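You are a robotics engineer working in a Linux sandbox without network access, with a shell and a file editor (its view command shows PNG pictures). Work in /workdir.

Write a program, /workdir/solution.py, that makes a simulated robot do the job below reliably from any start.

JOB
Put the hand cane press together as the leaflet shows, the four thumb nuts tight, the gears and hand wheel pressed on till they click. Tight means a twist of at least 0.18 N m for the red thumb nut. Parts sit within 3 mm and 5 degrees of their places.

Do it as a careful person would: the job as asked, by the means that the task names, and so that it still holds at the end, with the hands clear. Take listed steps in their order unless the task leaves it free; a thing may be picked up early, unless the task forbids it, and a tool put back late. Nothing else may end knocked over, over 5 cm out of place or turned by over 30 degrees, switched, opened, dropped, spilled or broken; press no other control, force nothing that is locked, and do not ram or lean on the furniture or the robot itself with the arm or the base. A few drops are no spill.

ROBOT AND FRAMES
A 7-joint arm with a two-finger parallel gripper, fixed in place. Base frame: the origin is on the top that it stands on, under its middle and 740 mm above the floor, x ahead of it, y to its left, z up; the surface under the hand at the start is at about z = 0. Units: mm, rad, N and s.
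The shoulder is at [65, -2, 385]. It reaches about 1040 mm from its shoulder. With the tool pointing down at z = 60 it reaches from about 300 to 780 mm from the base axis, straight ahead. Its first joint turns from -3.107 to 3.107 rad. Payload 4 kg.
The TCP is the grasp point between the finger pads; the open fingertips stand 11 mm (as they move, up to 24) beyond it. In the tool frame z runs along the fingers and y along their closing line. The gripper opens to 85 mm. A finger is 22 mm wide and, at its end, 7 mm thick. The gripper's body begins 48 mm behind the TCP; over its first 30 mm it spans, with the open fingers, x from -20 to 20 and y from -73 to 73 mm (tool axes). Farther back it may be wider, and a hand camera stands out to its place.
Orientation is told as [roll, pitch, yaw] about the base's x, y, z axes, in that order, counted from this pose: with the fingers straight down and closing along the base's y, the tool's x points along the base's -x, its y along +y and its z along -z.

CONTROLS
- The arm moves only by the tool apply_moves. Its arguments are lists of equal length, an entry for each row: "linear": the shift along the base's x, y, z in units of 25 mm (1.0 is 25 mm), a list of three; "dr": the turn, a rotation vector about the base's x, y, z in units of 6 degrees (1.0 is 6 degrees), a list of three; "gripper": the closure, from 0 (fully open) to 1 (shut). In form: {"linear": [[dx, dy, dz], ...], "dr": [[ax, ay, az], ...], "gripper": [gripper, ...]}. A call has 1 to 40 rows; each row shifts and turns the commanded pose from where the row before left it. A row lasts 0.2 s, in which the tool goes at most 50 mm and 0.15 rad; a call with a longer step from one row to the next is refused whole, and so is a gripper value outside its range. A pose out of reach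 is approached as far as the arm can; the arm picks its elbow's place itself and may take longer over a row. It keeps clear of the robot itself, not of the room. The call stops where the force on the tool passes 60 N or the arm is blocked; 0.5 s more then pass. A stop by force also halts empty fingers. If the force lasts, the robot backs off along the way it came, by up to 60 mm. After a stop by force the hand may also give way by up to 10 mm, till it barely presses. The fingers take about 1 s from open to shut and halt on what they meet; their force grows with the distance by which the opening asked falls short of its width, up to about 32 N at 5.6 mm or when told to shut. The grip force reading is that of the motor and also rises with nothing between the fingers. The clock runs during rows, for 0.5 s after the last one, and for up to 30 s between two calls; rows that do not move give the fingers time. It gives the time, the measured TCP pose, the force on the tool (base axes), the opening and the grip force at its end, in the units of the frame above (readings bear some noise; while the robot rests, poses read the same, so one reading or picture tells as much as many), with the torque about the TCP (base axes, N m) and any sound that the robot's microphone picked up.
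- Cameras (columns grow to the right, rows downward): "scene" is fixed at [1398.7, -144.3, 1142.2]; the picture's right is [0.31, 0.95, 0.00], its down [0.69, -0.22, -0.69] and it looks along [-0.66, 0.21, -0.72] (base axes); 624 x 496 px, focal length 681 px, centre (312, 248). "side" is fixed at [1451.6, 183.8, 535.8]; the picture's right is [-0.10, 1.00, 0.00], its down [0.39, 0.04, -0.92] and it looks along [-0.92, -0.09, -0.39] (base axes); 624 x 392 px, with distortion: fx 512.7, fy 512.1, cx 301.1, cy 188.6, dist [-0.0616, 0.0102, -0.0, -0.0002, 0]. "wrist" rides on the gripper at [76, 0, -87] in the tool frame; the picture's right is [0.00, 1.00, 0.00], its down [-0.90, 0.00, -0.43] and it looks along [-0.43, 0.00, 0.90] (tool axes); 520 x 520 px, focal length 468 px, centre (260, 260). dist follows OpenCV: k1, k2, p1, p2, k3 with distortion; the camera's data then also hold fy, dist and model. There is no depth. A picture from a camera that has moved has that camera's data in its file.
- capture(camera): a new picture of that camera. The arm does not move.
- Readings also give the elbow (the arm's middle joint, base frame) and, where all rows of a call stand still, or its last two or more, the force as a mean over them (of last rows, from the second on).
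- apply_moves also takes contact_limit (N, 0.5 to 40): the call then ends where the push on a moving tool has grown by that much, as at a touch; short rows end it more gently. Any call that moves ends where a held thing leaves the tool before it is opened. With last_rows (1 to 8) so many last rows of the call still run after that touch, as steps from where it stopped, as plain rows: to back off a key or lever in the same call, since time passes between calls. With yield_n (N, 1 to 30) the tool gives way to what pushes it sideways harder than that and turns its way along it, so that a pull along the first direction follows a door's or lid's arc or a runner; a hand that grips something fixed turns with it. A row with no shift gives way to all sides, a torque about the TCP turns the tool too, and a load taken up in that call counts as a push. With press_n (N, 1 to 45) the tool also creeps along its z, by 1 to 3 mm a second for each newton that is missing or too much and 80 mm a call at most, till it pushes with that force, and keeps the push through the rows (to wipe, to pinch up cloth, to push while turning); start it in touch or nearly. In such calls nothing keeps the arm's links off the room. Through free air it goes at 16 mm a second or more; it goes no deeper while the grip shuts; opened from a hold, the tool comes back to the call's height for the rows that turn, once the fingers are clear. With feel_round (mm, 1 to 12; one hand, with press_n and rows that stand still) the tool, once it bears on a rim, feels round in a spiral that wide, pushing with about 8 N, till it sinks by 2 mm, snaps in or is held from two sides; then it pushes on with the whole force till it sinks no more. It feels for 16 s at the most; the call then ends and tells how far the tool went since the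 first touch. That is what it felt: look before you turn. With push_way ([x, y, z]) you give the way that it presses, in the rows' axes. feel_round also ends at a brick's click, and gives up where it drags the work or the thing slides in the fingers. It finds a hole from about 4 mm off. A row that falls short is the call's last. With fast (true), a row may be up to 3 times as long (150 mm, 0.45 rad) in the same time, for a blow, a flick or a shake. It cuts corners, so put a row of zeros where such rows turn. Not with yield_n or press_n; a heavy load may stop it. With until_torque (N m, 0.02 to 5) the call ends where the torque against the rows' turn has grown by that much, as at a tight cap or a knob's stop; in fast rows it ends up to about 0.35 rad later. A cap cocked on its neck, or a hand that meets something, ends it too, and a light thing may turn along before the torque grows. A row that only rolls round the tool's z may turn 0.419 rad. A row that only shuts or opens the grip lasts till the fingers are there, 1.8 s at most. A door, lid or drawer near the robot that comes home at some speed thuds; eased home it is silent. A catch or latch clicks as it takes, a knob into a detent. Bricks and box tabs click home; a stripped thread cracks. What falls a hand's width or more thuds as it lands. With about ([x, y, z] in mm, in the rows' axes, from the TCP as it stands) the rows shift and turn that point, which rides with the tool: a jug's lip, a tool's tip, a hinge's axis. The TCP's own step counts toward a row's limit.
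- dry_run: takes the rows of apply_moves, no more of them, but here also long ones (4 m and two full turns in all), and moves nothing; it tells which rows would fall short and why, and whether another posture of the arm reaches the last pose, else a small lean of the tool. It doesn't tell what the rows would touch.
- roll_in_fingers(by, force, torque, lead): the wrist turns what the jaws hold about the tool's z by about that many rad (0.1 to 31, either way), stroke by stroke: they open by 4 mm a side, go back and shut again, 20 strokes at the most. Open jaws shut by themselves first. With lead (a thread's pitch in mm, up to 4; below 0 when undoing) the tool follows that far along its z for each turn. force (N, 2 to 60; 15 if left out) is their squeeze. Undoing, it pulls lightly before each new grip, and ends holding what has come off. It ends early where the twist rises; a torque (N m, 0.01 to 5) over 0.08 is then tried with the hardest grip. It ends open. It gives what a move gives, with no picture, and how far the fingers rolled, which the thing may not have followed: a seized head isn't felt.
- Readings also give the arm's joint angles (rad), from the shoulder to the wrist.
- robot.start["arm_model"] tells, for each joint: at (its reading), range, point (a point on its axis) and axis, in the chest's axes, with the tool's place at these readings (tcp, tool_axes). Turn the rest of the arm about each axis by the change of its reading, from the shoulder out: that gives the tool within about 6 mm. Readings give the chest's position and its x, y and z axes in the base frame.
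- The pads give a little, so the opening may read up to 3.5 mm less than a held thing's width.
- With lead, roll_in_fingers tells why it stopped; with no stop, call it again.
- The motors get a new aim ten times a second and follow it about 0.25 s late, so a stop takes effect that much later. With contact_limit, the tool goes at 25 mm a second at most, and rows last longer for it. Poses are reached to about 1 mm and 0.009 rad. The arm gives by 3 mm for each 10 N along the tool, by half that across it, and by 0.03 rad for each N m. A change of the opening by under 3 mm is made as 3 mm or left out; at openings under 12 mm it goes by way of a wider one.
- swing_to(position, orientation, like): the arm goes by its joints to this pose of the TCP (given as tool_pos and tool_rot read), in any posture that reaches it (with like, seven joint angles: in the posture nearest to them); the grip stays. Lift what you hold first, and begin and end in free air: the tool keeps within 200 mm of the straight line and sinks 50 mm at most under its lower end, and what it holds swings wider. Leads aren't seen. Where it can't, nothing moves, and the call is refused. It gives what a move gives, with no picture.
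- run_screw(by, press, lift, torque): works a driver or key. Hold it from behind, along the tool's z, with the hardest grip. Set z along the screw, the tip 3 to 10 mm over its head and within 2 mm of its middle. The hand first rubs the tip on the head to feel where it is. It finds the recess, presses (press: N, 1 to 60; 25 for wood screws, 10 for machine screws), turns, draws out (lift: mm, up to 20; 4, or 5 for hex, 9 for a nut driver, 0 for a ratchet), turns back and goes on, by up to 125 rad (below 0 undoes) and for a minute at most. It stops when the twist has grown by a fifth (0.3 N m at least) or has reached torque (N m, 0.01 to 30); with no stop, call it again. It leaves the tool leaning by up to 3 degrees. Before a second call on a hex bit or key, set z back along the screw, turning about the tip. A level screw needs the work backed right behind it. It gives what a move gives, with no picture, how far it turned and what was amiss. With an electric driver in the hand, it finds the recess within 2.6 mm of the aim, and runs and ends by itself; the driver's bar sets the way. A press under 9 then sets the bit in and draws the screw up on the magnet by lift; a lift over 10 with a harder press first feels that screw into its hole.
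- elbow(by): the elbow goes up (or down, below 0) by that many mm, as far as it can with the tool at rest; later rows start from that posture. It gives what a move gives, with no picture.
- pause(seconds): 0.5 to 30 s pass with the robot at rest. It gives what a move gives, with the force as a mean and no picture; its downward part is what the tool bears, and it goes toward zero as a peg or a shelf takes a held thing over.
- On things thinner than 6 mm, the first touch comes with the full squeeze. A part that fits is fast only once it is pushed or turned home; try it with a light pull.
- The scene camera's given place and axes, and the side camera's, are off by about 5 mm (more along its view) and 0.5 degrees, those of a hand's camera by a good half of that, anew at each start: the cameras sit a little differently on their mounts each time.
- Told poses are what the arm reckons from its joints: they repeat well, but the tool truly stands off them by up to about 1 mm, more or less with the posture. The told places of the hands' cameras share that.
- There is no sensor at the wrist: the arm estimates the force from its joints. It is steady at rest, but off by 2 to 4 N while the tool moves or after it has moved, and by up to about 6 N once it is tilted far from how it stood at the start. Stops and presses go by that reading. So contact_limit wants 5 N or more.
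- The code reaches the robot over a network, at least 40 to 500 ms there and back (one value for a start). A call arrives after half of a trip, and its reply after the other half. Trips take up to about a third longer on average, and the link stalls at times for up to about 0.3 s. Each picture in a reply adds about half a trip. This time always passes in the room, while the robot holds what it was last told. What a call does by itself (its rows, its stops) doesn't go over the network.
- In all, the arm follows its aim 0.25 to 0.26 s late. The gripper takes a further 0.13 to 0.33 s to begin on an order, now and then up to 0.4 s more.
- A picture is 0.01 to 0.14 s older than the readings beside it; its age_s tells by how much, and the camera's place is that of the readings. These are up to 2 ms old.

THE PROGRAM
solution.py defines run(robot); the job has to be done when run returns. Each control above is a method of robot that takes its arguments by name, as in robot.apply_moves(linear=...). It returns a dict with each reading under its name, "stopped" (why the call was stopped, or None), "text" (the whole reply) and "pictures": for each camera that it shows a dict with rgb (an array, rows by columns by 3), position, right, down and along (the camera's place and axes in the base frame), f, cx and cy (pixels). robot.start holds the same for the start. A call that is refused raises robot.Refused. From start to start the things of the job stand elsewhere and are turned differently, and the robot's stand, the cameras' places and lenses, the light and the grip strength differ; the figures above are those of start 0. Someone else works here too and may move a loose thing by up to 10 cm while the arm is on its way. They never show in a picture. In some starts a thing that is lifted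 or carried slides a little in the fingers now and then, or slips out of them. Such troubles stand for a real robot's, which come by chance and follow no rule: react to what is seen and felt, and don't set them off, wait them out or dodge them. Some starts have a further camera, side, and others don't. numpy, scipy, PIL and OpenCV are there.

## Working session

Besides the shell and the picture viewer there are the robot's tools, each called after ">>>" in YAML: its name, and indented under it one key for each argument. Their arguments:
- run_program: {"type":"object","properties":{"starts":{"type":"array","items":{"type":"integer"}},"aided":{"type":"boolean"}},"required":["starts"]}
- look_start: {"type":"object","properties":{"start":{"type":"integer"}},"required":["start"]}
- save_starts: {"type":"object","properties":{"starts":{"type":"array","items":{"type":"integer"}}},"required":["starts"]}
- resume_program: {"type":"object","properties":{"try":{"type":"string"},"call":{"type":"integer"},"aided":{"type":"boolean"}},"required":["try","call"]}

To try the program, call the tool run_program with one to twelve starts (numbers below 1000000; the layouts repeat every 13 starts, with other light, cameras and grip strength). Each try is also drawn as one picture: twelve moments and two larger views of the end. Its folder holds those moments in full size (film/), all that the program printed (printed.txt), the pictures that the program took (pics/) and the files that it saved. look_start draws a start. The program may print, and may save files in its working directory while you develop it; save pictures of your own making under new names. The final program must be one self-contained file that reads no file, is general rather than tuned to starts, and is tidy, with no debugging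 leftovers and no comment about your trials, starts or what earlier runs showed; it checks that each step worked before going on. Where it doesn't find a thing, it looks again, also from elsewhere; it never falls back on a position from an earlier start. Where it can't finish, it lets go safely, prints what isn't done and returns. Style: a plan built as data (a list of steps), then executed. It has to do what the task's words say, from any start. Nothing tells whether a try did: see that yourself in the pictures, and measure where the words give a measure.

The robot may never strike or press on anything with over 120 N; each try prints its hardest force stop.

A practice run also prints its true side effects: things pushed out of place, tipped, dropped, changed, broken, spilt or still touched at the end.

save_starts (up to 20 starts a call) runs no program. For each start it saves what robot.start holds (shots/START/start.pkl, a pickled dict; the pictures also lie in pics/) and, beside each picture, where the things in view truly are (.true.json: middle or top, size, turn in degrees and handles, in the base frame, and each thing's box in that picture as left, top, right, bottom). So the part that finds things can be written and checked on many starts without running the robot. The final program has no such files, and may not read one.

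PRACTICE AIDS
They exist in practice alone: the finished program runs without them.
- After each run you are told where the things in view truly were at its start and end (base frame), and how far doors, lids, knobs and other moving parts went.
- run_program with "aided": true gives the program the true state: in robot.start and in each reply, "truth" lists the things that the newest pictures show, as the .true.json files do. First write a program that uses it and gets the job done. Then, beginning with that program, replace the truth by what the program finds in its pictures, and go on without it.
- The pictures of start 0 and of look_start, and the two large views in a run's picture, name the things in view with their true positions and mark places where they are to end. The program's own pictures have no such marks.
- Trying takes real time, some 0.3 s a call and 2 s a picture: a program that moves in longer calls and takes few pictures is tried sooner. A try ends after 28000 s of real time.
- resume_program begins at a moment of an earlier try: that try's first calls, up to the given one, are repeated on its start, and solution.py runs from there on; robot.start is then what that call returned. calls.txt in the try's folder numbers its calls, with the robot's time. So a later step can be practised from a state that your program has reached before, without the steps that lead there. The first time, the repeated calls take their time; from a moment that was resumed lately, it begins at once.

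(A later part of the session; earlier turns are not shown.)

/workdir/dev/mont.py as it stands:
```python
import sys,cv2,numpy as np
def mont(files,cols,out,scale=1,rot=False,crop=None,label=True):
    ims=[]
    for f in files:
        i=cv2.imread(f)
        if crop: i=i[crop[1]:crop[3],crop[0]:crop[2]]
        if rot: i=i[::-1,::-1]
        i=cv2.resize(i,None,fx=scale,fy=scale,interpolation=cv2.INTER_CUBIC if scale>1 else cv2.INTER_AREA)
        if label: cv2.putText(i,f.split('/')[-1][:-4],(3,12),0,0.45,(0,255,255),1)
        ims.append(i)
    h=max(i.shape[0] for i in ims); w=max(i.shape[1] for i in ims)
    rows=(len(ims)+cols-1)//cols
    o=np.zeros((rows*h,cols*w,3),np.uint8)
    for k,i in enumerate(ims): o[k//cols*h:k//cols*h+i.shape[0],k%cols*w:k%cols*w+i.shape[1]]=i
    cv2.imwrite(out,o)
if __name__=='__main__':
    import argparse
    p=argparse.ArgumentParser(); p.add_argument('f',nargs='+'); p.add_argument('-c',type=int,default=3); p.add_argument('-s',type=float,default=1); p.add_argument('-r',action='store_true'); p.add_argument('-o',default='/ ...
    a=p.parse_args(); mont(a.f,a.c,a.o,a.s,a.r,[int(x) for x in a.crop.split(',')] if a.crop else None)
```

```bash
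cd /workdir; sed -n '/STEP/,$p' runs/019_start9/log.txt | grep -v -e 'swing_to' -e 'capture' | tail -32 | cut -c1-520; ls runs/019_start9/*.jpg; python3 dev/mont.py runs/019_start9/o*sight.jpg runs/019_start9/o*nut.jpg -c 4 -s 0.8
```

```text
  > hover 1.07 [ 0.36  0.13 -0.23  0.01 -0.01 -0.  ]
#15 t1097.6 apply_moves 2  p[773.5, 35.4, 57.2] f[2.3, -0.8, -0.5] gap42.4/0.0 J0.016,0.096  
#16 t1099.0 apply_moves 4 {'contact_limit': 9} p[773.6, 35.6, 36.3] f[2.1, -2.5, 0.1] gap42.4/0.1 J0.017,0.096  
#17 t1100.9 apply_moves 1  p[773.6, 35.7, 36.9] f[0.9, -1.5, 1.3] gap24.8/37.4 J0.014,0.099  {'mean force': [1.09, -1.47, 1.13]}
  > gripped 24.8 24.6 [ 0.34 -0.14  0.08 -0.    0.    0.  ]
#18 t1102.7 apply_moves 6  p[773.2, 35.3, 82.1] f[0.3, -1.0, -0.2] gap24.8/37.7 J0.014,0.099  
#19 t1104.5 apply_moves 6  p[767.8, 35.4, 218.9] f[1.6, 0.2, -1.6] gap24.8/37.1 J0.014,0.091  
#21 t1108.5 apply_moves 2  p[644.3, 1.7, 243.0] f[1.9, 0.0, -0.5] gap24.8/37.3 J-0.019,0.833  {'mean force': [1.93, -0.03, -0.53]}
  > sight 1.08 [ 0.95 -0.26  0.77 -0.01 -0.02 -0.  ] 0.9 [ 0.133  0.163  0.212 -0.002 -0.001 -0.001]
#23 t1109.6 apply_moves 1  p[644.4, 2.0, 243.0] f[1.3, -0.5, -0.7] gap24.8/37.9 J-0.012,0.824  
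#24 t1110.9 apply_moves 4 {'contact_limit': 10} p[643.7, 1.7, 223.0] f[1.5, -1.6, 0.0] gap24.8/37.9 J-0.012,0.822  
  > sight 1.07 [ 0.68  0.05  0.71  0.   -0.   -0.  ] 0.92 [ 0.073  0.206  0.26  -0.001 -0.001 -0.001]
#26 t1112.2 apply_moves 2  p[643.9, 1.6, 220.3] f[0.5, -1.9, -1.0] gap24.8/38.1 J-0.014,0.829  
#27 t1114.0 apply_moves 6 {'contact_limit': 6} p[644.7, 2.3, 215.1] f[2.1, -1.9, 0.2] gap24.8/37.7 J-0.016,0.827 stopped in row 6: the force on the tool changed by as much as was asked; the commanded pose now lies on the row's line, as far along as the tool got {'stopped in row 6': "the force on the tool changed by as much as was asked; the commanded pose now lies on the row's line, as far along as the tool got"}
  > on stud stopped in row 6: the force on the tool changed by as much as was asked; the commanded pose now lies on the row's line, as far along as the tool got [ 1.01  0.15 -7.92 -0.    0.   -0.  ] [ 2.1 -1.9  0.2]
#29 t1180.3 roll_in_fingers  {'by': 31, 'force': 15, 'torque': 0.25, 'lead': 1.0} p[644.7, 1.9, 212.5] f[0.9, 0.6, -1.0] gap38.0/0.1 J0.784,-2.932  {'mean force': [0.89, 0.29, -0.66], 'fingers rolled': 16.755, 'strokes': 6}
    
  > rolled [ 0.79  0.43 -5.31 -0.01  0.01 -2.09] [ 0.9  0.6 -1. ] [0.0, 0.13, -0.08]
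#31 t1241.8 roll_in_fingers  {'by': 31, 'force': 15, 'torque': 0.25, 'lead': 1.0} p[645.2, 1.7, 211.3] f[2.9, -0.6, -1.6] gap38.0/0.0 J0.74,-2.786  {'mean force': [2.89, -0.66, -1.41], 'fingers rolled': 12.392, 'strokes': 5}
    
  > rolled [ 1.    0.94 -4.12 -0.01  0.01 -2.26] [ 2.9 -0.6 -1.6] [-0.01, 0.25, -0.12]
#33 t1295.6 roll_in_fingers  {'by': 31, 'force': 15, 'torque': 0.25, 'lead': 1.0} p[644.8, 0.6, 209.8] f[0.8, -1.4, -1.3] gap38.0/0.1 J0.333,-1.271 the twist at the wrist rose to the torque asked for {'mean force': [0.62, -1.44, -1.15], 'fingers rolled': 8.308, 'strokes': 5}
    
  > rolled [-0.05  1.37 -2.59  0.02 -0.01  2.31] [ 0.8 -1.4 -1.3] [0.23, 0.06, -0.18]
#35 t1297.2 apply_moves 4  p[645.1, 0.8, 244.9] f[1.9, -0.5, -2.6] gap0.0/30.3 J0.344,-1.281  
#36 t1299.3 apply_moves 1  p[645.1, 0.8, 244.5] f[1.8, -0.6, -2.6] gap85.2/0.1 J0.342,-1.281  {'mean force': [1.87, -0.6, -2.64]}
#37 t1301.1 apply_moves 5  p[648.0, -25.5, 317.9] f[0.8, -1.6, -1.2] gap85.2/0.0 J0.34,-1.201  
#40 t1310.5 apply_moves 2  p[648.9, 27.9, 317.5] f[-0.5, -0.5, 0.1] gap85.2/0.0 J-0.01,1.344  {'mean force': [-0.45, -0.47, 0.1]}
  > register 0.92 [ 0.267 -0.034  0.024 -0.001 -0.    -0.001]
  > check 1.09 [-0.  -0.4  0.5] [-1.2  0.  -0.6]
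#42 t1311.7 apply_moves 1  p[648.9, 27.9, 317.5] f[-0.4, -0.4, 0.0] gap85.2/0.1 J-0.01,1.344  {'mean force': [-0.44, -0.48, 0.09]}
  > STATE 13
runs/019_start9/o009_black_gear.jpg
runs/019_start9/o009_thumb_nut.jpg
runs/019_start9/o022_sight.jpg
runs/019_start9/o025_sight.jpg
runs/019_start9/o028_nut.jpg
runs/019_start9/o030_nut.jpg
runs/019_start9/o032_nut.jpg
runs/019_start9/o034_nut.jpg
runs/019_start9/o041_check.jpg
```

View /workdir/v/a.png

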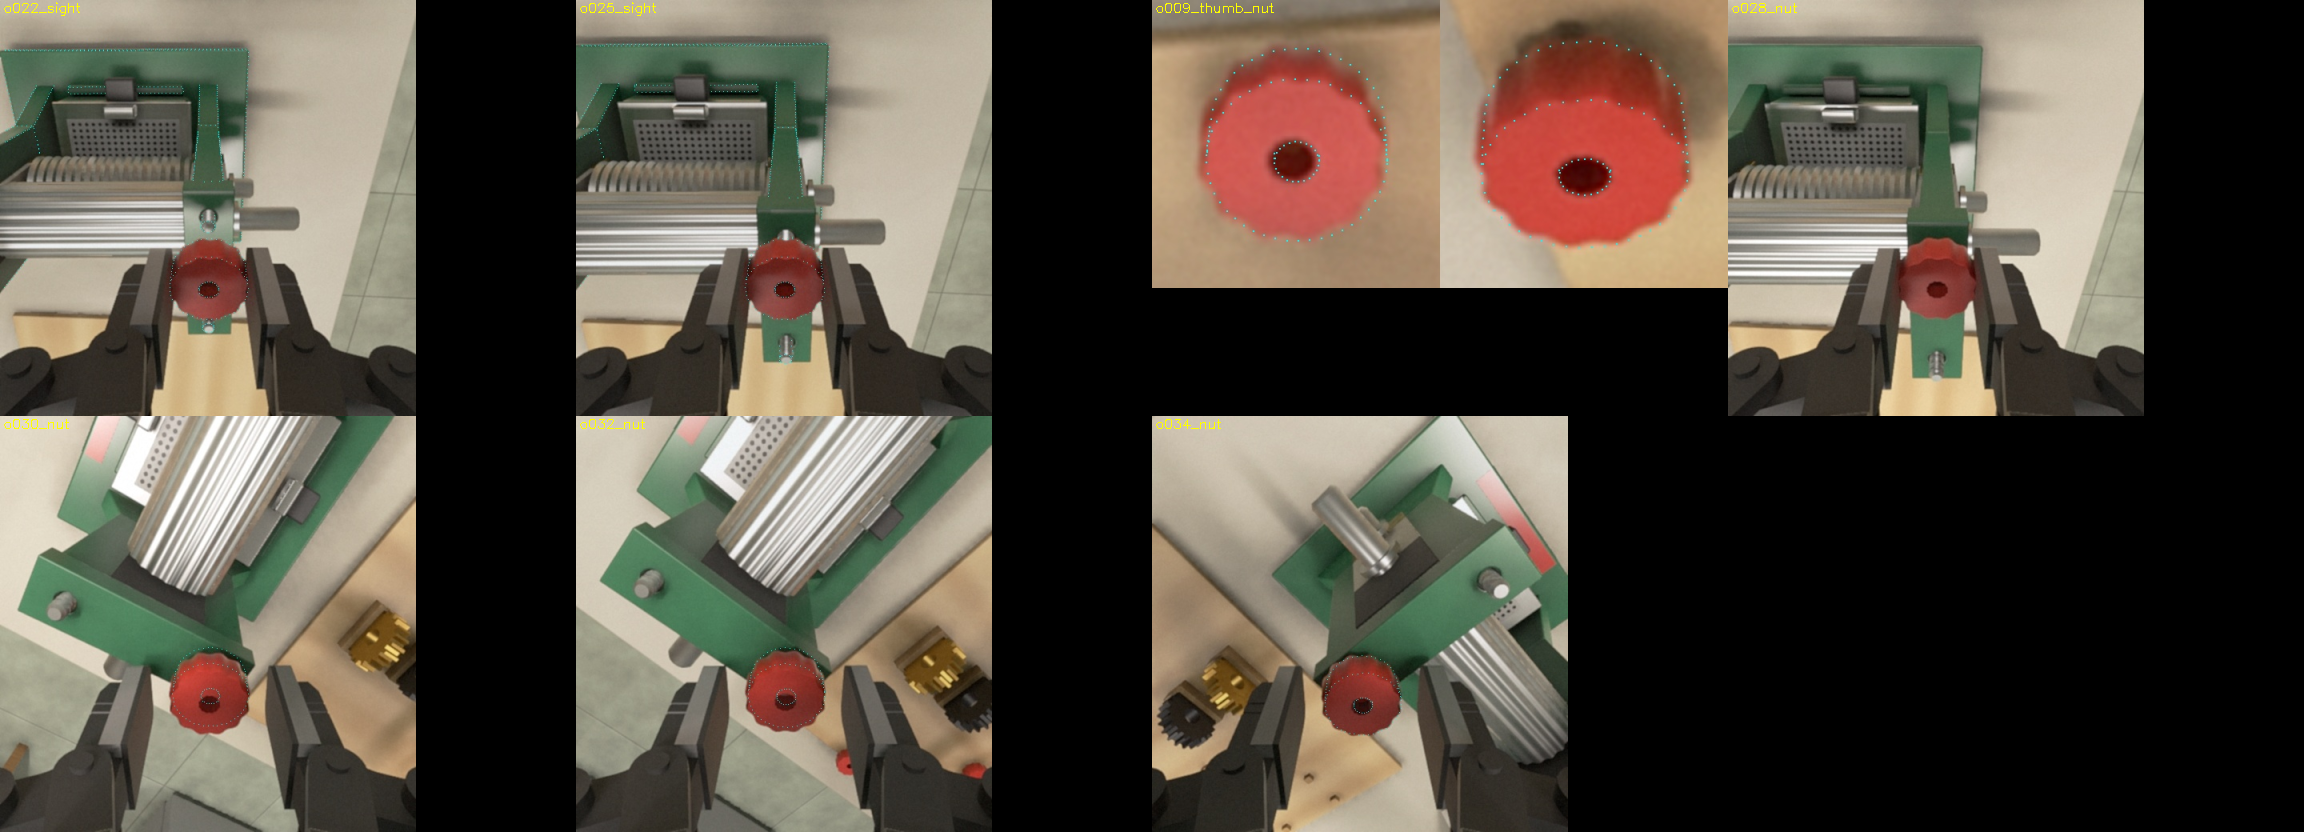

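```bash
cd /workdir && wc -l src/*.py && cat src/a_geom.py src/b_parts.py
```

```text
  241 src/a_geom.py
  133 src/b_parts.py
  397 src/c_vision.py
  160 src/d_arm.py
  254 src/e_world.py
  218 src/f_eyes.py
  219 src/g_plan.py
  268 src/h_job.py
 1890 total
import functools
import itertools
import math
from collections import Counter
from typing import NamedTuple

import cv2
import numpy as np
from scipy.spatial.transform import Rotation

cv2.setNumThreads(1)

# ------------------------------------------------------------------ geometry
# Poses are 4x4 matrices, lengths are mm, angles are rad.

X, Y, Z = np.eye(3)
RAD = math.pi / 180
norm = np.linalg.norm


def unit(v):
    return np.asarray(v, float) / norm(v)


def pose(place=(0, 0, 0), turn=None):
    T = np.eye(4)
    T[:3, 3] = place
    if turn is not None:
        T[:3, :3] = turn
    return T


def shift(x=0.0, y=0.0, z=0.0):
    return pose((x, y, z))


def spin(axis, angle=1.0):
    return pose(turn=Rotation.from_rotvec(np.asarray(axis, float) * angle).as_matrix())


def inverse(T):
    return pose(-T[:3, :3].T @ T[:3, 3], T[:3, :3].T)


def carry(T, points):
    return np.asarray(points, float) @ T[:3, :3].T + T[:3, 3]


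def turn_between(A, B):
    """The rotation vector, in base axes, that turns pose A as pose B."""
    return Rotation.from_matrix(B[:3, :3] @ A[:3, :3].T).as_rotvec()


def nudge(T, step):
    """T shifted by step[:3] and turned about its origin by step[3:], both in its own axes."""
    return T @ shift(*step[:3]) @ spin(step[3:6])


def offset(A, B):
    """The step that nudges A onto B."""
    D = inverse(A) @ B
    return np.r_[D[:3, 3], Rotation.from_matrix(D[:3, :3]).as_rotvec()]


def blend(A, B, share):
    return pose(A[:3, 3] + share * (B[:3, 3] - A[:3, 3]), (spin(turn_between(A, B), share) @ A)[:3, :3])


def wrap(angle):
    return (angle + math.pi) % (2 * math.pi) - math.pi


def angle_about(axis, a, b):
    """The turn about an axis from direction a to direction b, both across that axis."""
    return math.atan2(np.cross(a, b) @ axis, a @ b)


def tip_onto(a, b):
    """The least turn that takes direction a onto direction b."""
    axis = np.cross(a, b)
    if norm(axis) < 1e-9:
        return np.eye(4) if a @ b > 0 else spin(unit(np.cross(a, X if abs(a[0]) < 0.9 else Y)), math.pi)
    return spin(unit(axis), math.atan2(norm(axis), a @ b))


def turned_at(point, turn):
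    """A turn about the origin, made about a point instead."""
    return pose(point) @ turn @ pose(-np.asarray(point, float))


def ramp(value, zero, one):
    return np.clip((value - zero) / (one - zero), 0, 1)


def arc(u, v, radius, first, last, count):
    angles = np.linspace(first, last, count)
    return [(u + radius * math.cos(a), v + radius * math.sin(a)) for a in angles]


def circle(radius, u=0.0, v=0.0, count=24):
    return arc(u, v, radius, 0, 2 * math.pi, count + 1)[:-1]


def oblong(u0, u1, v0, v1):
    return [(u0, v0), (u1, v0), (u1, v1), (u0, v1)]


def rounded(half_u, half_v, radius):
    corners = enumerate([(1, 1), (-1, 1), (-1, -1), (1, -1)])
    return [p for k, (s, t) in corners
            for p in arc(s * (half_u - radius), t * (half_v - radius), radius, k * math.pi / 2, (k + 1) * math.pi / 2, 5)]


class Prism:
    """An outline, perhaps with holes, drawn out along the x, y or z axis."""

    def __init__(self, axis, low, high, outline, holes=(), drawn=True):
        self.order = {"x": [1, 2, 0], "y": [2, 0, 1], "z": [0, 1, 2]}[axis]
        self.low, self.high = min(low, high), max(low, high)
        self.drawn = drawn
        self.loops = []
        for k, loop in enumerate([outline, *holes]):
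            loop = np.array(loop, float)
            ahead = np.roll(loop, -1, 0)
            leftward = np.sum(loop[:, 0] * ahead[:, 1] - loop[:, 1] * ahead[:, 0]) > 0
            self.loops.append(loop if leftward == (k == 0) else loop[::-1])
        self.a = np.vstack(self.loops)
        self.d = np.vstack([np.roll(loop, -1, 0) - loop for loop in self.loops])
        self.boxy = len(self.a) == 4 and not self.d.prod(1).any()
        self.least = np.r_[self.a.min(0), self.low]
        self.most = np.r_[self.a.max(0), self.high]

    def edges(self):
        """Rows of (one end, other end, normal of one face, normal of the other face)."""
        rows = []
        for loop in self.loops:
            along = np.roll(loop, -1, 0) - loop
            out = np.c_[along[:, 1], -along[:, 0], np.zeros(len(loop))] / norm(along, axis=1)[:, None]
            for k, corner in enumerate(loop):
                for w, cap in ((self.low, -Z), (self.high, Z)):
                    rows.append([np.r_[corner, w], np.r_[corner + along[k], w], out[k], cap])
                rows.append([np.r_[corner, self.low], np.r_[corner, self.high], out[k], out[k - 1]])
        return np.array(rows)[:, :, np.argsort(self.order)]

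    def covers(self, flat):
        u, v = flat[:, :1] - self.a[:, 0], flat[:, 1:2] - self.a[:, 1]
        spans = (v < 0) != (v < self.d[:, 1])
        left = (u * self.d[:, 1] - v * self.d[:, 0]) * self.d[:, 1] < 0
        return (spans & left).sum(1) % 2 == 1

    def contains(self, points):
        p = points[:, self.order]
        inside = ((p > self.least) & (p < self.most)).all(1)
        inside[inside] = self.covers(p[inside])
        return inside

    def blocks(self, points, eye):
        """Which lines from the points to the eye pass through the prism."""
        start = points[:, self.order]
        way = eye[self.order] - start + 1e-9
        t0, t1 = (self.least - start) / way, (self.most - start) / way
        enter = np.maximum(np.minimum(t0, t1).max(1), 0)
        leave = np.minimum(np.maximum(t0, t1).min(1), 1)
        hit = enter < leave
        k = np.flatnonzero(hit)
        if len(k) and not self.boxy:
            p = start[k, :2] + way[k, :2] * (enter[k, None] + 1e-7)
            e = way[k, :2] * (leave[k] - enter[k])[:, None]
            u, v = self.a[:, 0] - p[:, :1], self.a[:, 1] - p[:, 1:]
            det = e[:, :1] * self.d[:, 1] - e[:, 1:] * self.d[:, 0] + 1e-12
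            s = (u * self.d[:, 1] - v * self.d[:, 0]) / det
            t = (u * e[:, 1:] - v * e[:, :1]) / det
            hit[k] = ((s > 0) & (s < 1) & (t >= 0) & (t < 1)).any(1) | self.covers(p)
        return hit

    def distance(self, points, cap):
        """How far the nearest point is from the prism (below 0 inside), or cap if that is less."""
        p = points[:, self.order]
        p = p[((p > self.least - cap) & (p < self.most + cap)).all(1)]
        if not len(p):
            return cap
        r = p[:, None, :2] - self.a
        t = np.clip((r * self.d).sum(2) / (self.d ** 2).sum(1), 0, 1)
        side = norm(r - t[..., None] * self.d, axis=2).min(1) * np.where(self.covers(p), -1, 1)
        end = np.maximum(self.low - p[:, 2], p[:, 2] - self.high)
        far = np.hypot(np.maximum(side, 0), np.maximum(end, 0)) + np.minimum(np.maximum(side, end), 0)
        return min(cap, far.min())


def box(x0, x1, y0, y1, z0, z1, drawn=True):
    return Prism("z", z0, z1, oblong(x0, x1, y0, y1), drawn=drawn)


def rod(axis, low, high, radius, u=0.0, v=0.0, bore=0.0, count=24, drawn=True):
    holes = [circle(bore, u, v)] if bore else []
    return Prism(axis, low, high, circle(radius, u, v, count), holes, drawn)


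class Shape:
    """A solid made of prisms, with points strung along its edges."""

    def __init__(self, prisms, spacing=2.0):
        self.prisms = prisms
        self.edges = np.vstack([p.edges() for p in prisms if p.drawn])
        length = norm(self.edges[:, 1] - self.edges[:, 0], axis=1)
        counts = np.maximum(1, np.round(length / spacing)).astype(int)
        self.index = np.repeat(np.arange(len(counts)), counts)
        self.share = np.concatenate([(np.arange(n) + 0.5) / n for n in counts])[:, None]
        ends = self.edges[self.index]
        self.points = ends[:, 0] + self.share * (ends[:, 1] - ends[:, 0])
        self.tangents = (ends[:, 1] - ends[:, 0]) / length[self.index, None]
        self.faces = ends[:, 2:]
        self.sharp = (ends[:, 2] * ends[:, 3]).sum(1) < 0.85
        self.lifted = self.points + 0.15 * self.faces.sum(1)
        self.corners = np.unique(np.vstack([p.edges()[:, 0] for p in prisms]).round(2), axis=0)
        self.middle = (self.corners.min(0) + self.corners.max(0)) / 2
        self.radius = norm(self.corners - self.middle, axis=1).max()

    def filling(self):
        """Some points spread through the solid."""
        points = np.random.default_rng(0).uniform(self.corners.min(0), self.corners.max(0), (6000, 3))
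        return points[np.any([prism.contains(points) for prism in self.prisms], 0)][:60]

    def blocks(self, points, eye):
        hit = np.zeros(len(points), bool)
        for prism in self.prisms:
            hit |= prism.blocks(points, eye)
        return hit

    def seen_from(self, eye):
        """The edge points that show from a place in the shape's own axes, and which are on its outline."""
        facing = ((eye - self.points)[:, None] * self.faces).sum(2) > 0
        outline = facing[:, 0] != facing[:, 1]
        k = np.flatnonzero(outline | (self.sharp & facing[:, 0]))
        k = k[~self.blocks(self.lifted[k], eye)]
        return k, outline[k]

    def distance(self, points, cap):
        points = points[norm(points - self.middle, axis=1) < self.radius + cap]
        return min([p.distance(points, cap) for p in self.prisms]) if len(points) else cap
from a_geom import *  # part

# --------------------------------------------------------------------- parts
# Each part is modelled in the axes that it has in the finished press: x along
# the rollers toward the hand wheel, -y toward the red label, z up.

POST_X, STUD_Y = 64.0, 27.0
BASE_TOP, SLOT_FLOOR, POST_TOP, STUD_TOP = 15.8, 64.8, 168.7, 190.0
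BOARD_TOP, BOARD_HALF = 8.0, np.array([130.0, 160.0])
TEETH = 20
SIDES = (1, -1)


def frame_shape():
    prisms = [box(-94.6, 94.6, -84.6, 84.6, 4.8, BASE_TOP), box(-45.3, 45.3, -82.6, -69.7, BASE_TOP, BASE_TOP + 0.1)]
    for s in SIDES:
        inner, outer = s * (POST_X - 6.7), s * (POST_X + 6.7)
        wall = [(-59.8, BASE_TOP), (59.8, BASE_TOP), (38.9, 64), (-38.9, 64)]
        prisms += [Prism("x", inner, outer, wall), box(-44.5, 44.5, s * 54.1, s * 58.9, BASE_TOP, 22.2)]
        for t in SIDES:
            prisms.append(box(inner, outer, t * 15.35, t * 38.7, 64, POST_TOP))
            prisms.append(rod("z", POST_TOP, STUD_TOP - 0.9, 2.75, s * POST_X, t * STUD_Y, count=16))
    return Shape(prisms, 3)


def bearing_shape(height, notch_below, notch_above):
    def outline(half):
        below = arc(0, 0, 7.6, math.pi, 0, 9) if notch_below else []
        above = arc(0, height, 7.6, 0, -math.pi, 9) if notch_above else []
        return [(-half, 0), *below, (half, 0), (half, height), *above, (-half, height)]

    flanges = [Prism("x", s * 7.7, s * 10.9, outline(18.85)) for s in SIDES]
    return Shape([Prism("x", -7.7, 7.7, outline(14.4)), *flanges], 1.5)


def pan_shape():
    rim = Prism("z", 22, 22.8, rounded(50.35, 51.4, 4), [rounded(48.8, 49.9, 3)])
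    wall = [Prism("z", low, low + 7, rounded(out, out + 1, 3), [rounded(out - 1, out, 2)], drawn=False)
            for low, out in ((0, 47.6), (7, 48.7), (14, 49.8))]
    handles = [box(-10.4, 10.4, s * 51.6, s * 67.5, 12.2, 23) for s in SIDES]
    return Shape([rim, box(-45.7, 45.7, -46.7, 46.7, 3.1, 3.2), *wall, *handles], 3)


def sieve_shape():
    tabs = [box(-10.7, 10.7, s * 44, s * 50.3, 8, 20) for s in SIDES]
    return Shape([box(-50.9, 50.9, -51.8, 51.8, 6.5, 8), box(-47, 47, -47.6, 47.6, 0, 6.5),
                  box(-42.1, 42.1, -40, 40, 8, 8.1), *tabs], 3)


def roller_shape(end):
    return Shape([rod("x", -51.1, 51.1, 21.7, count=36), rod("x", -77.3, -51.1, 6.9),
                  rod("x", 51.1, end, 6.9), rod("x", 77.5, 80.7, 10.3)], 2.5)


def gear_shape():
    flank = ((20.8, -1.9), (24.5, -1), (24.5, 1), (20.8, 1.9))
    outline = [(r * math.sin(a + w / r), r * math.cos(a + w / r))
               for a in np.arange(TEETH) * 2 * math.pi / TEETH for r, w in flank]
    return Shape([Prism("x", -6, 6, outline, [circle(7.2)])], 2.5)


def wheel_shape():
    rim = Prism("x", -5.8, 5.8, circle(57.6, count=48), [circle(47.9, count=48)])
    spokes = [rod(axis, s * 15.5, s * 48.2, 4.5, count=12) for axis in "yz" for s in SIDES]
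    return Shape([rim, rod("x", -10.3, 9.7, 15.8, bore=7.15), rod("x", 9.7, 28.6, 7.4, 0, 49.7), *spokes], 3)


def leaflet_shape():
    sheet = Prism("x", -210, 210, [(0, 0), (3, 0), (151, 258), (149, 259)])
    return Shape([sheet, box(-210, 210, 3, 186, 0, 1.5, drawn=False)], 8)


def half_turns(*axes, at=(0, 0, 0)):
    return [np.eye(4)] + [turned_at(at, spin(axis, math.pi)) for axis in axes]


def round_about(axis, count):
    return [spin(axis, k * 2 * math.pi / count) for k in range(count)]


class Kind:
    """A sort of thing: its shape and colour, the turns that map it onto itself, and how it can lie.

    ups are its own directions that may point up, and tilts the slopes it may take on a board's edge.
    ribs is 1 if it has grooves round its x axis, and -1 if the lack of them tells it from a like thing.
    stands tells whether it stays upright without a rack.
    """

    def __init__(self, name, shape, colour, twins=None, ups=(Z,), tilts=(), yaws=36, ribs=0, stands=True):
        self.name, self.shape, self.colour, self.ribs, self.stands = name, shape, colour, ribs, stands
        self.twins = np.array(twins or [np.eye(4)])
        self.ups, self.tilts, self.yaws = ups, [tilt * RAD for tilt in tilts], yaws

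    def rests(self):
        """The ways it can lie on a level top, each told once."""
        rests = []
        for up, turn in itertools.product(self.ups, round_about(Z, self.yaws)):
            rest = turn @ tip_onto(up, Z)
            if all(self.turn_apart(rest, other) > 0.02 for other in rests):
                rests.append(rest)
        return rests

    def turn_apart(self, A, B):
        traces = np.einsum("ij,kij->k", A[:3, :3].T @ B[:3, :3], self.twins[:, :3, :3])
        return math.acos(np.clip((traces.max() - 1) / 2, -1, 1))


BOARD = Kind("board", Shape([box(-130, 130, -160, 160, 0, BOARD_TOP)], 6), "wood", half_turns(Z), yaws=72)
LEAFLET = Kind("leaflet", leaflet_shape(), "print", yaws=90)
STAND = Kind("robot's stand", Shape([box(-260, 127, -137, 137, 0, 103)], 12), "black")
FRAME = Kind("frame", frame_shape(), "green", yaws=60)
PAN = Kind("juice pan", pan_shape(), "steel", half_turns(Z), tilts=(7,))
SIEVE = Kind("pulp sieve", sieve_shape(), "steel", half_turns(Z), tilts=(7,))
BRONZE = Kind("bronze bearing", bearing_shape(20, False, True), "brass", half_turns(Z), (Z, X, Y, -Z), (14, 28), 24)
WHITE = Kind("white spacer bearing", bearing_shape(46, True, True), "white", half_turns(X, Y, Z, at=(0, 0, 23)),
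             (Z, X, Y), (12, 24), 24)
BLACK = Kind("black pressure bearing", bearing_shape(37, True, False), "black", half_turns(Z), (Z, X, Y, -Z), (12, 24), 24)
YOKE = Kind("yoke", Shape([Prism("z", 0.2, 10.8, oblong(-10.8, 10.8, -39.8, 39.8), [circle(3.7, 0, s * STUD_Y) for s in SIDES])]),
            "green", half_turns(X, Y, Z, at=(0, 0, 5.5)), (Z, X), (11, 25))
NUT = Kind("thumb nut", Shape([rod("z", 4.7, 15, 12.15, bore=3), rod("z", 0, 4.7, 7)], 1.5), "red",
           round_about(Z, 72), (Z, -Z, X, unit([1, 0, 1])), (17, 34, 50), 12)
GROOVED = Kind("grooved roller", roller_shape(92.4), "steel", round_about(X, 72), yaws=72, ribs=1, stands=False)
FLUTED = Kind("fluted roller", roller_shape(113.8), "steel", round_about(X, 72), yaws=72, ribs=-1, stands=False)
GEAR_TWINS = [a @ b for a in round_about(X, TEETH) for b in half_turns(Z)]
GEAR_UPS = (Z, carry(spin(X, math.pi / TEETH), Z), X)
BRASS_GEAR = Kind("brass gear", gear_shape(), "brass", GEAR_TWINS, GEAR_UPS, (12,))
BLACK_GEAR = Kind("black gear", gear_shape(), "black", GEAR_TWINS, GEAR_UPS, (12,))
WHEEL = Kind("hand wheel", wheel_shape(), "red", ups=(Z, X), yaws=48, stands=False)
GEAR_RACK = Kind("gear rack", Shape([box(-12, 12, -24, 24, BOARD_TOP, 18)], 3), "wood")
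WHEEL_RACK = Kind("wheel rack", Shape([box(-12, 12, -45.5, 45.5, BOARD_TOP, 25.5)], 3), "wood")
CHOCKS = Kind("roller chocks", Shape([box(-45, 45, -20, 20, BOARD_TOP, 13)], 3), "wood")
RACKS = {BRASS_GEAR: GEAR_RACK, BLACK_GEAR: GEAR_RACK, WHEEL: WHEEL_RACK, GROOVED: CHOCKS, FLUTED: CHOCKS}
```

```bash
cd /workdir && cat src/h_job.py
```

```text
from g_plan import *  # part

# ----------------------------------------------------------------------- job

ATTEMPTS = 6
AWKWARD = 5.0


class Job:
    """Carries out the steps."""

    def __init__(self, robot):
        self.arm, self.table = Arm(robot), Table()
        self.pilot = Pilot(self.arm, self.table)
        self.eyes = Eyes(self.pilot)
        self.taken = self.lost_at = None

    def survey(self):
        self.eyes.find_frame()
        self.eyes.find_furniture()
        self.eyes.take_stock(self.wanted())

    def wanted(self):
        return Counter(step.kind for step in PLAN if step.name not in self.table.seated)

    def carry_out(self, step):
        """Mounts a step's part; after any trouble it looks at the table anew and tries again."""
        for attempt in range(ATTEMPTS):
            try:
                if attempt:
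                    self.recover(step)
                if step.name not in self.table.seated:
                    target = self.fetch(step).target
                    getattr(self, step.method)(step, target)
                    self.check(step, target)
                return
            except (Trouble, self.arm.robot.Refused) as trouble:
                print(f"{step.name}: {trouble}")
                note("TROUBLE", trouble, self.arm.now[:3, 3].round())
        raise Trouble(f"gave up on the {step.name}")

    def recover(self, step):
        """Frees the hand and finds the frame and the loose parts again."""
        self.free_hand(step)
        views = self.eyes.review_frame()
        if self.lost_at is not None:
            place, self.lost_at = self.lost_at, None
            if norm((place - self.table.seat(step)[:3, 3])[:2]) < 80 and self.is_seated(step, self.table.seat(step)):
                return
            views += self.eyes.look(place * (1, 1, 0), (420, 360), 2)
        self.eyes.take_stock(self.wanted(), views)

    def free_hand(self, step):
        """Draws the hand back from the press, and sets down what it holds."""
        arm, pilot = self.arm, self.pilot
        arm.aim = arm.now
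        held = pilot.held and Body(pilot.held.kind, arm.now @ pilot.held.T)
        if held and arm.gap < 4:
            pilot.held, self.lost_at = None, held.middle
        if held:
            seat = self.table.seat(step)[:3, 3]
            out = self.table.frame.T[:3, :3] @ step.out
            depth = (held.T[:3, 3] - seat) @ out
            if norm(held.middle - seat) < step.clear + 30:
                pilot.go(arm.within_reach(pose(out * max(0, step.clear - depth)) @ arm.now), 12)
        if pilot.held:
            relay = Planner(pilot, self.taken, step_for(held)).relay(Grip(inverse(pilot.held.T), arm.gap, 0.0, False))
            if not relay.grip:
                raise Trouble("there is nowhere to set the part down")
            self.set_down(self.taken, relay.target)
        pilot.go(pilot.raised(arm.aim, STUD_TOP + 30))
        arm.set_gap(OPEN_GAP)

    # Taking a part and setting it down

    def fetch(self, step):
        """Takes a part in a grip with which it can be mounted, by way of free spots if need be."""
        parts = [part for part in self.table.loose if part.kind is step.kind]
        if not parts:
            raise Trouble("the part is not to be seen")
        part = min(parts, key=lambda part: Planner(self.pilot, part, step).direct().cost)
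        for _ in range(5):
            self.arm.set_gap(OPEN_GAP)
            self.eyes.locate(part)
            planner = Planner(self.pilot, part, step)
            direct = planner.direct()
            relay = planner.relay() if direct.cost > AWKWARD else Choice(math.inf)
            note("choice", round(direct.cost, 2), round(relay.cost, 2))
            if direct.cost < relay.cost + 2:
                self.pick(part, direct)
                return direct
            if relay.grip:
                self.pick(part, relay)
                self.set_down(part, relay.target)
            else:
                self.make_room(part)
        raise Trouble("the part cannot be gripped for mounting")

    def make_room(self, part):
        """Moves the nearest loose part that can be moved out of the way."""
        for other in sorted(self.table.loose, key=lambda other: apart(part, other, 100)):
            if other is not part and apart(part, other, 100) < 70:
                self.eyes.locate(other)
                relay = Planner(self.pilot, other, step_for(other)).relay()
                if relay.grip:
                    self.pick(other, relay)
                    return self.set_down(other, relay.target)
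        raise Trouble("the part cannot be gripped")

    def pick(self, part, choice):
        arm, pilot, table = self.arm, self.pilot, self.table
        note("pick", round(choice.gap), round(choice.grip.cost, 1), (part.T @ choice.grip.T)[:3, 2].round(2), (inverse(self.table.frame.T) @ choice.target @ choice.grip.T)[:3, 2].round(2))
        arm.set_gap(choice.gap)
        pilot.travel(back(part.T @ choice.grip.T, HOVER))
        seen = self.eyes.refit(part, [self.eyes.snap()], table.bodies(part), [1, 1, 0.5], 0.015)
        note("hover", round(seen.rating, 2), offset(part.T, seen.T).round(2))
        if seen.rating < 0.55:
            raise Trouble("the part is no longer where it was")
        part.T = seen.T
        T = part.T @ choice.grip.T
        pilot.go(back(T, 20), rest=False)
        if arm.line(T, 5, contact_limit=9) and offset(arm.now, T)[2] > 2.5:
            pilot.go(back(T, HOVER))
            raise Trouble("the fingers met something")
        arm.set_gap(0)
        note("gripped", arm.gap, choice.grip.width, offset(T, arm.now).round(2))
        if abs(arm.gap - choice.grip.width + 1) > 3.5:
            arm.set_gap(choice.gap)
            pilot.go(back(T, HOVER))
            raise Trouble("the grip is not on the part")
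        table.loose.remove(part)
        self.taken = part
        pilot.held = Body(part.kind, inverse(arm.now) @ part.T)
        pilot.held.T[1, 3] = inverse(choice.grip.T)[1, 3]
        pilot.go(arm.within_reach(shift(z=45) @ T), 15)

    def let_go(self, spare=5.0):
        self.pilot.held = None
        self.arm.set_gap(self.arm.gap + 1 + 2 * spare)

    def set_down(self, part, target):
        """Sets the held part down on the table."""
        arm, pilot = self.arm, self.pilot
        pilot.travel(arm.within_reach(shift(z=28) @ target @ inverse(pilot.held.T)))
        view = self.eyes.snap()
        seen = self.eyes.held_part(view, self.table.bodies())
        note("carried", round(seen.rating, 2), offset(self.arm.now @ pilot.held.T, seen.T).round(2))
        show("carried", [view], [seen])
        held = inverse(arm.now) @ seen.T if seen.rating > 0.6 else pilot.held.T
        home = target @ inverse(held)
        pilot.go(shift(z=18) @ home, rest=False)
        stopped = arm.line(shift(z=-0.5) @ home, 4, contact_limit=6)
        note("down", stopped, offset(home, arm.now).round(1))
        pilot.check_hold()
        part.T = arm.now @ held
        self.table.loose.append(part)
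        self.let_go()
        pilot.go(back(arm.aim, HOVER), 15)

    # Mounting a part

    def sight(self, step, target):
        """The tool pose that has the held part in its seat, from a picture of it and, as far as it shows, the frame."""
        table, pilot = self.table, self.pilot
        view = self.eyes.snap()
        held = self.eyes.held_part(view, table.press())
        frame = self.eyes.refit(table.frame, [view], table.press()[1:] + [held], [1.2, 1.2, 0.5], 0.002, 0.1)
        note("sight", round(held.rating, 2), offset(self.arm.now @ pilot.held.T, held.T).round(2), round(frame.rating, 2), offset(table.frame.T, frame.T).round(3))
        show("sight", [view], [held, frame], others=[held] + table.press()[1:])
        if held.rating < 0.5:
            raise Trouble("the part has shifted in the fingers")
        if frame.rating < 0.4 and view.shows(carry(frame.T, FRAME.shape.filling), [held]).mean() > 0.5:
            raise Trouble("the frame is not where it was")
        pilot.held = Body(held.kind, inverse(self.arm.now) @ held.T)
        seat = frame.T @ inverse(table.frame.T) @ target if frame.rating > 0.75 else target
        return seat @ inverse(pilot.held.T)

    def bring(self, step, target):
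        """Brings the held part to where it enters its guides; gives the tool pose that has it in its seat."""
        out = self.table.frame.T[:3, :3] @ step.out
        self.pilot.travel(pose(out * step.clear) @ target @ inverse(self.pilot.held.T))
        home = self.sight(step, target)
        self.pilot.go(pose(out * step.clear) @ home, rest=False)
        self.pilot.ease(pose(out * (step.lead + 5)) @ home)
        return self.sight(step, target), out

    def enter(self, step, home, out):
        """Moves the held part into its guides, feeling for them if it has to."""
        arm, held = self.arm, self.pilot.held
        overhang = home[:3, :3] @ (fingertip(arm.gap) * Z - held.middle)
        entry = pose(0.02 * (overhang - out * (overhang @ out))) @ home
        self.pilot.go(pose(out * (step.lead + 2.5)) @ entry)
        note("entry", offset(pose(out * (step.lead + 2.5)) @ entry, arm.now).round(2))
        stopped = arm.line(pose(out * max(step.lead - 8, 2)) @ entry, 3, contact_limit=7)
        short = (arm.now[:3, 3] - home[:3, 3]) @ out
        note("entered", stopped, round(short, 1), "lead", round(step.lead))
        self.pilot.check_hold()
        if stopped and short > step.lead - 2.5:
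            arm.follow([arm.aim] * 3, press_n=8, feel_round=3, push_way=(-out).tolist())
            short = (arm.now[:3, 3] - home[:3, 3]) @ out
            note("felt", round(short, 1), offset(home, arm.now).round(2))
            if short > step.lead - 2.5:
                raise Trouble("the part does not go in")
            return pose(-short * out) @ arm.now
        return home

    def lay(self, step, target):
        """Lowers the held part into its seat and lets go."""
        arm = self.arm
        home, out = self.bring(step, target)
        home = self.enter(step, home, out)
        depth = next(depth for depth in np.arange(-2, step.clear, 2.0)
                     if self.pilot.room(pose(out * depth) @ home, arm.gap + 10, cap=3) > 1.5 or depth >= step.drop)
        stopped = arm.line(pose(out * depth) @ home, 5, contact_limit=7)
        note("laid", depth, stopped, offset(home, arm.now).round(2), arm.force)
        self.pilot.check_hold()
        if (arm.now[:3, 3] - home[:3, 3]) @ out > max(depth, 0) + 5:
            raise Trouble("the part sticks on its way in")
        self.let_go()
        self.pilot.go(pose(out * step.clear) @ home)

    def check(self, step, target):
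        if not self.is_seated(step, target):
            raise Trouble("the part is not in its seat")

    def is_seated(self, step, target):
        """Looks whether a part is in its seat, and if so enters it there."""
        table, eyes = self.table, self.eyes
        part, seat = Body(step.kind, target), inverse(table.frame.T) @ target
        self.arm.set_gap(OPEN_GAP)
        table.loose.append(part)
        try:
            views = eyes.look(part.middle, (240, 300, 360), 2, carry(target, step.kind.shape.lifted[::7]), table.press())
        finally:
            table.loose.remove(part)
        eyes.register(views, table.press()[1:] + [part])
        others, proper = table.press(), Body(step.kind, table.frame.T @ seat)
        for distance in (0, *np.geomspace(4, step.clear, 9)):
            seen = eyes.refit(Body(step.kind, table.frame.T @ pose(distance * step.out) @ seat), views, others, [2, 2, 2], 0.03)
            part = max(part, seen, key=lambda body: body.rating)
            if part.rating > 0.88:
                break
        miss = offset(proper.T, part.T)
        note("check", round(part.rating, 2), miss[:3].round(1), (miss[3:] / RAD).round(1))
        show("check", views, [part], part, others)
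        if part.rating > 0.7 and norm(part.middle - proper.middle) < 2.8 and step.kind.turn_apart(proper.T, part.T) < 4.5 * RAD:
            table.seated[step.name] = Body(step.kind, inverse(table.frame.T) @ part.T)
        return step.name in table.seated

    def screw(self, step, target):
        """Sets the held nut on its stud and turns it down till it is tight."""
        arm = self.arm
        home, out = self.bring(step, target)
        self.pilot.go(pose(out * (step.lead + 2.5)) @ home)
        stopped = arm.line(pose(out * 2) @ home, 2, contact_limit=6)
        note("on stud", stopped, offset(home, arm.now).round(2), arm.force)
        show("nut", [self.eyes.snap()], [])
        for _ in range(3):
            arm.read(arm.robot.roll_in_fingers(by=31, force=15, torque=0.25, lead=1.0))
            arm.aim = arm.now
            note("rolled", offset(home, arm.now).round(2), arm.force, arm.reply["ft_torque"])
            show("nut", [self.eyes.snap()], [Body(NUT, target)])
        self.pilot.held = None
        self.pilot.go(pose(out * step.clear) @ arm.now)


def step_for(part):
    return next(step for step in PLAN if step.kind is part.kind)
```

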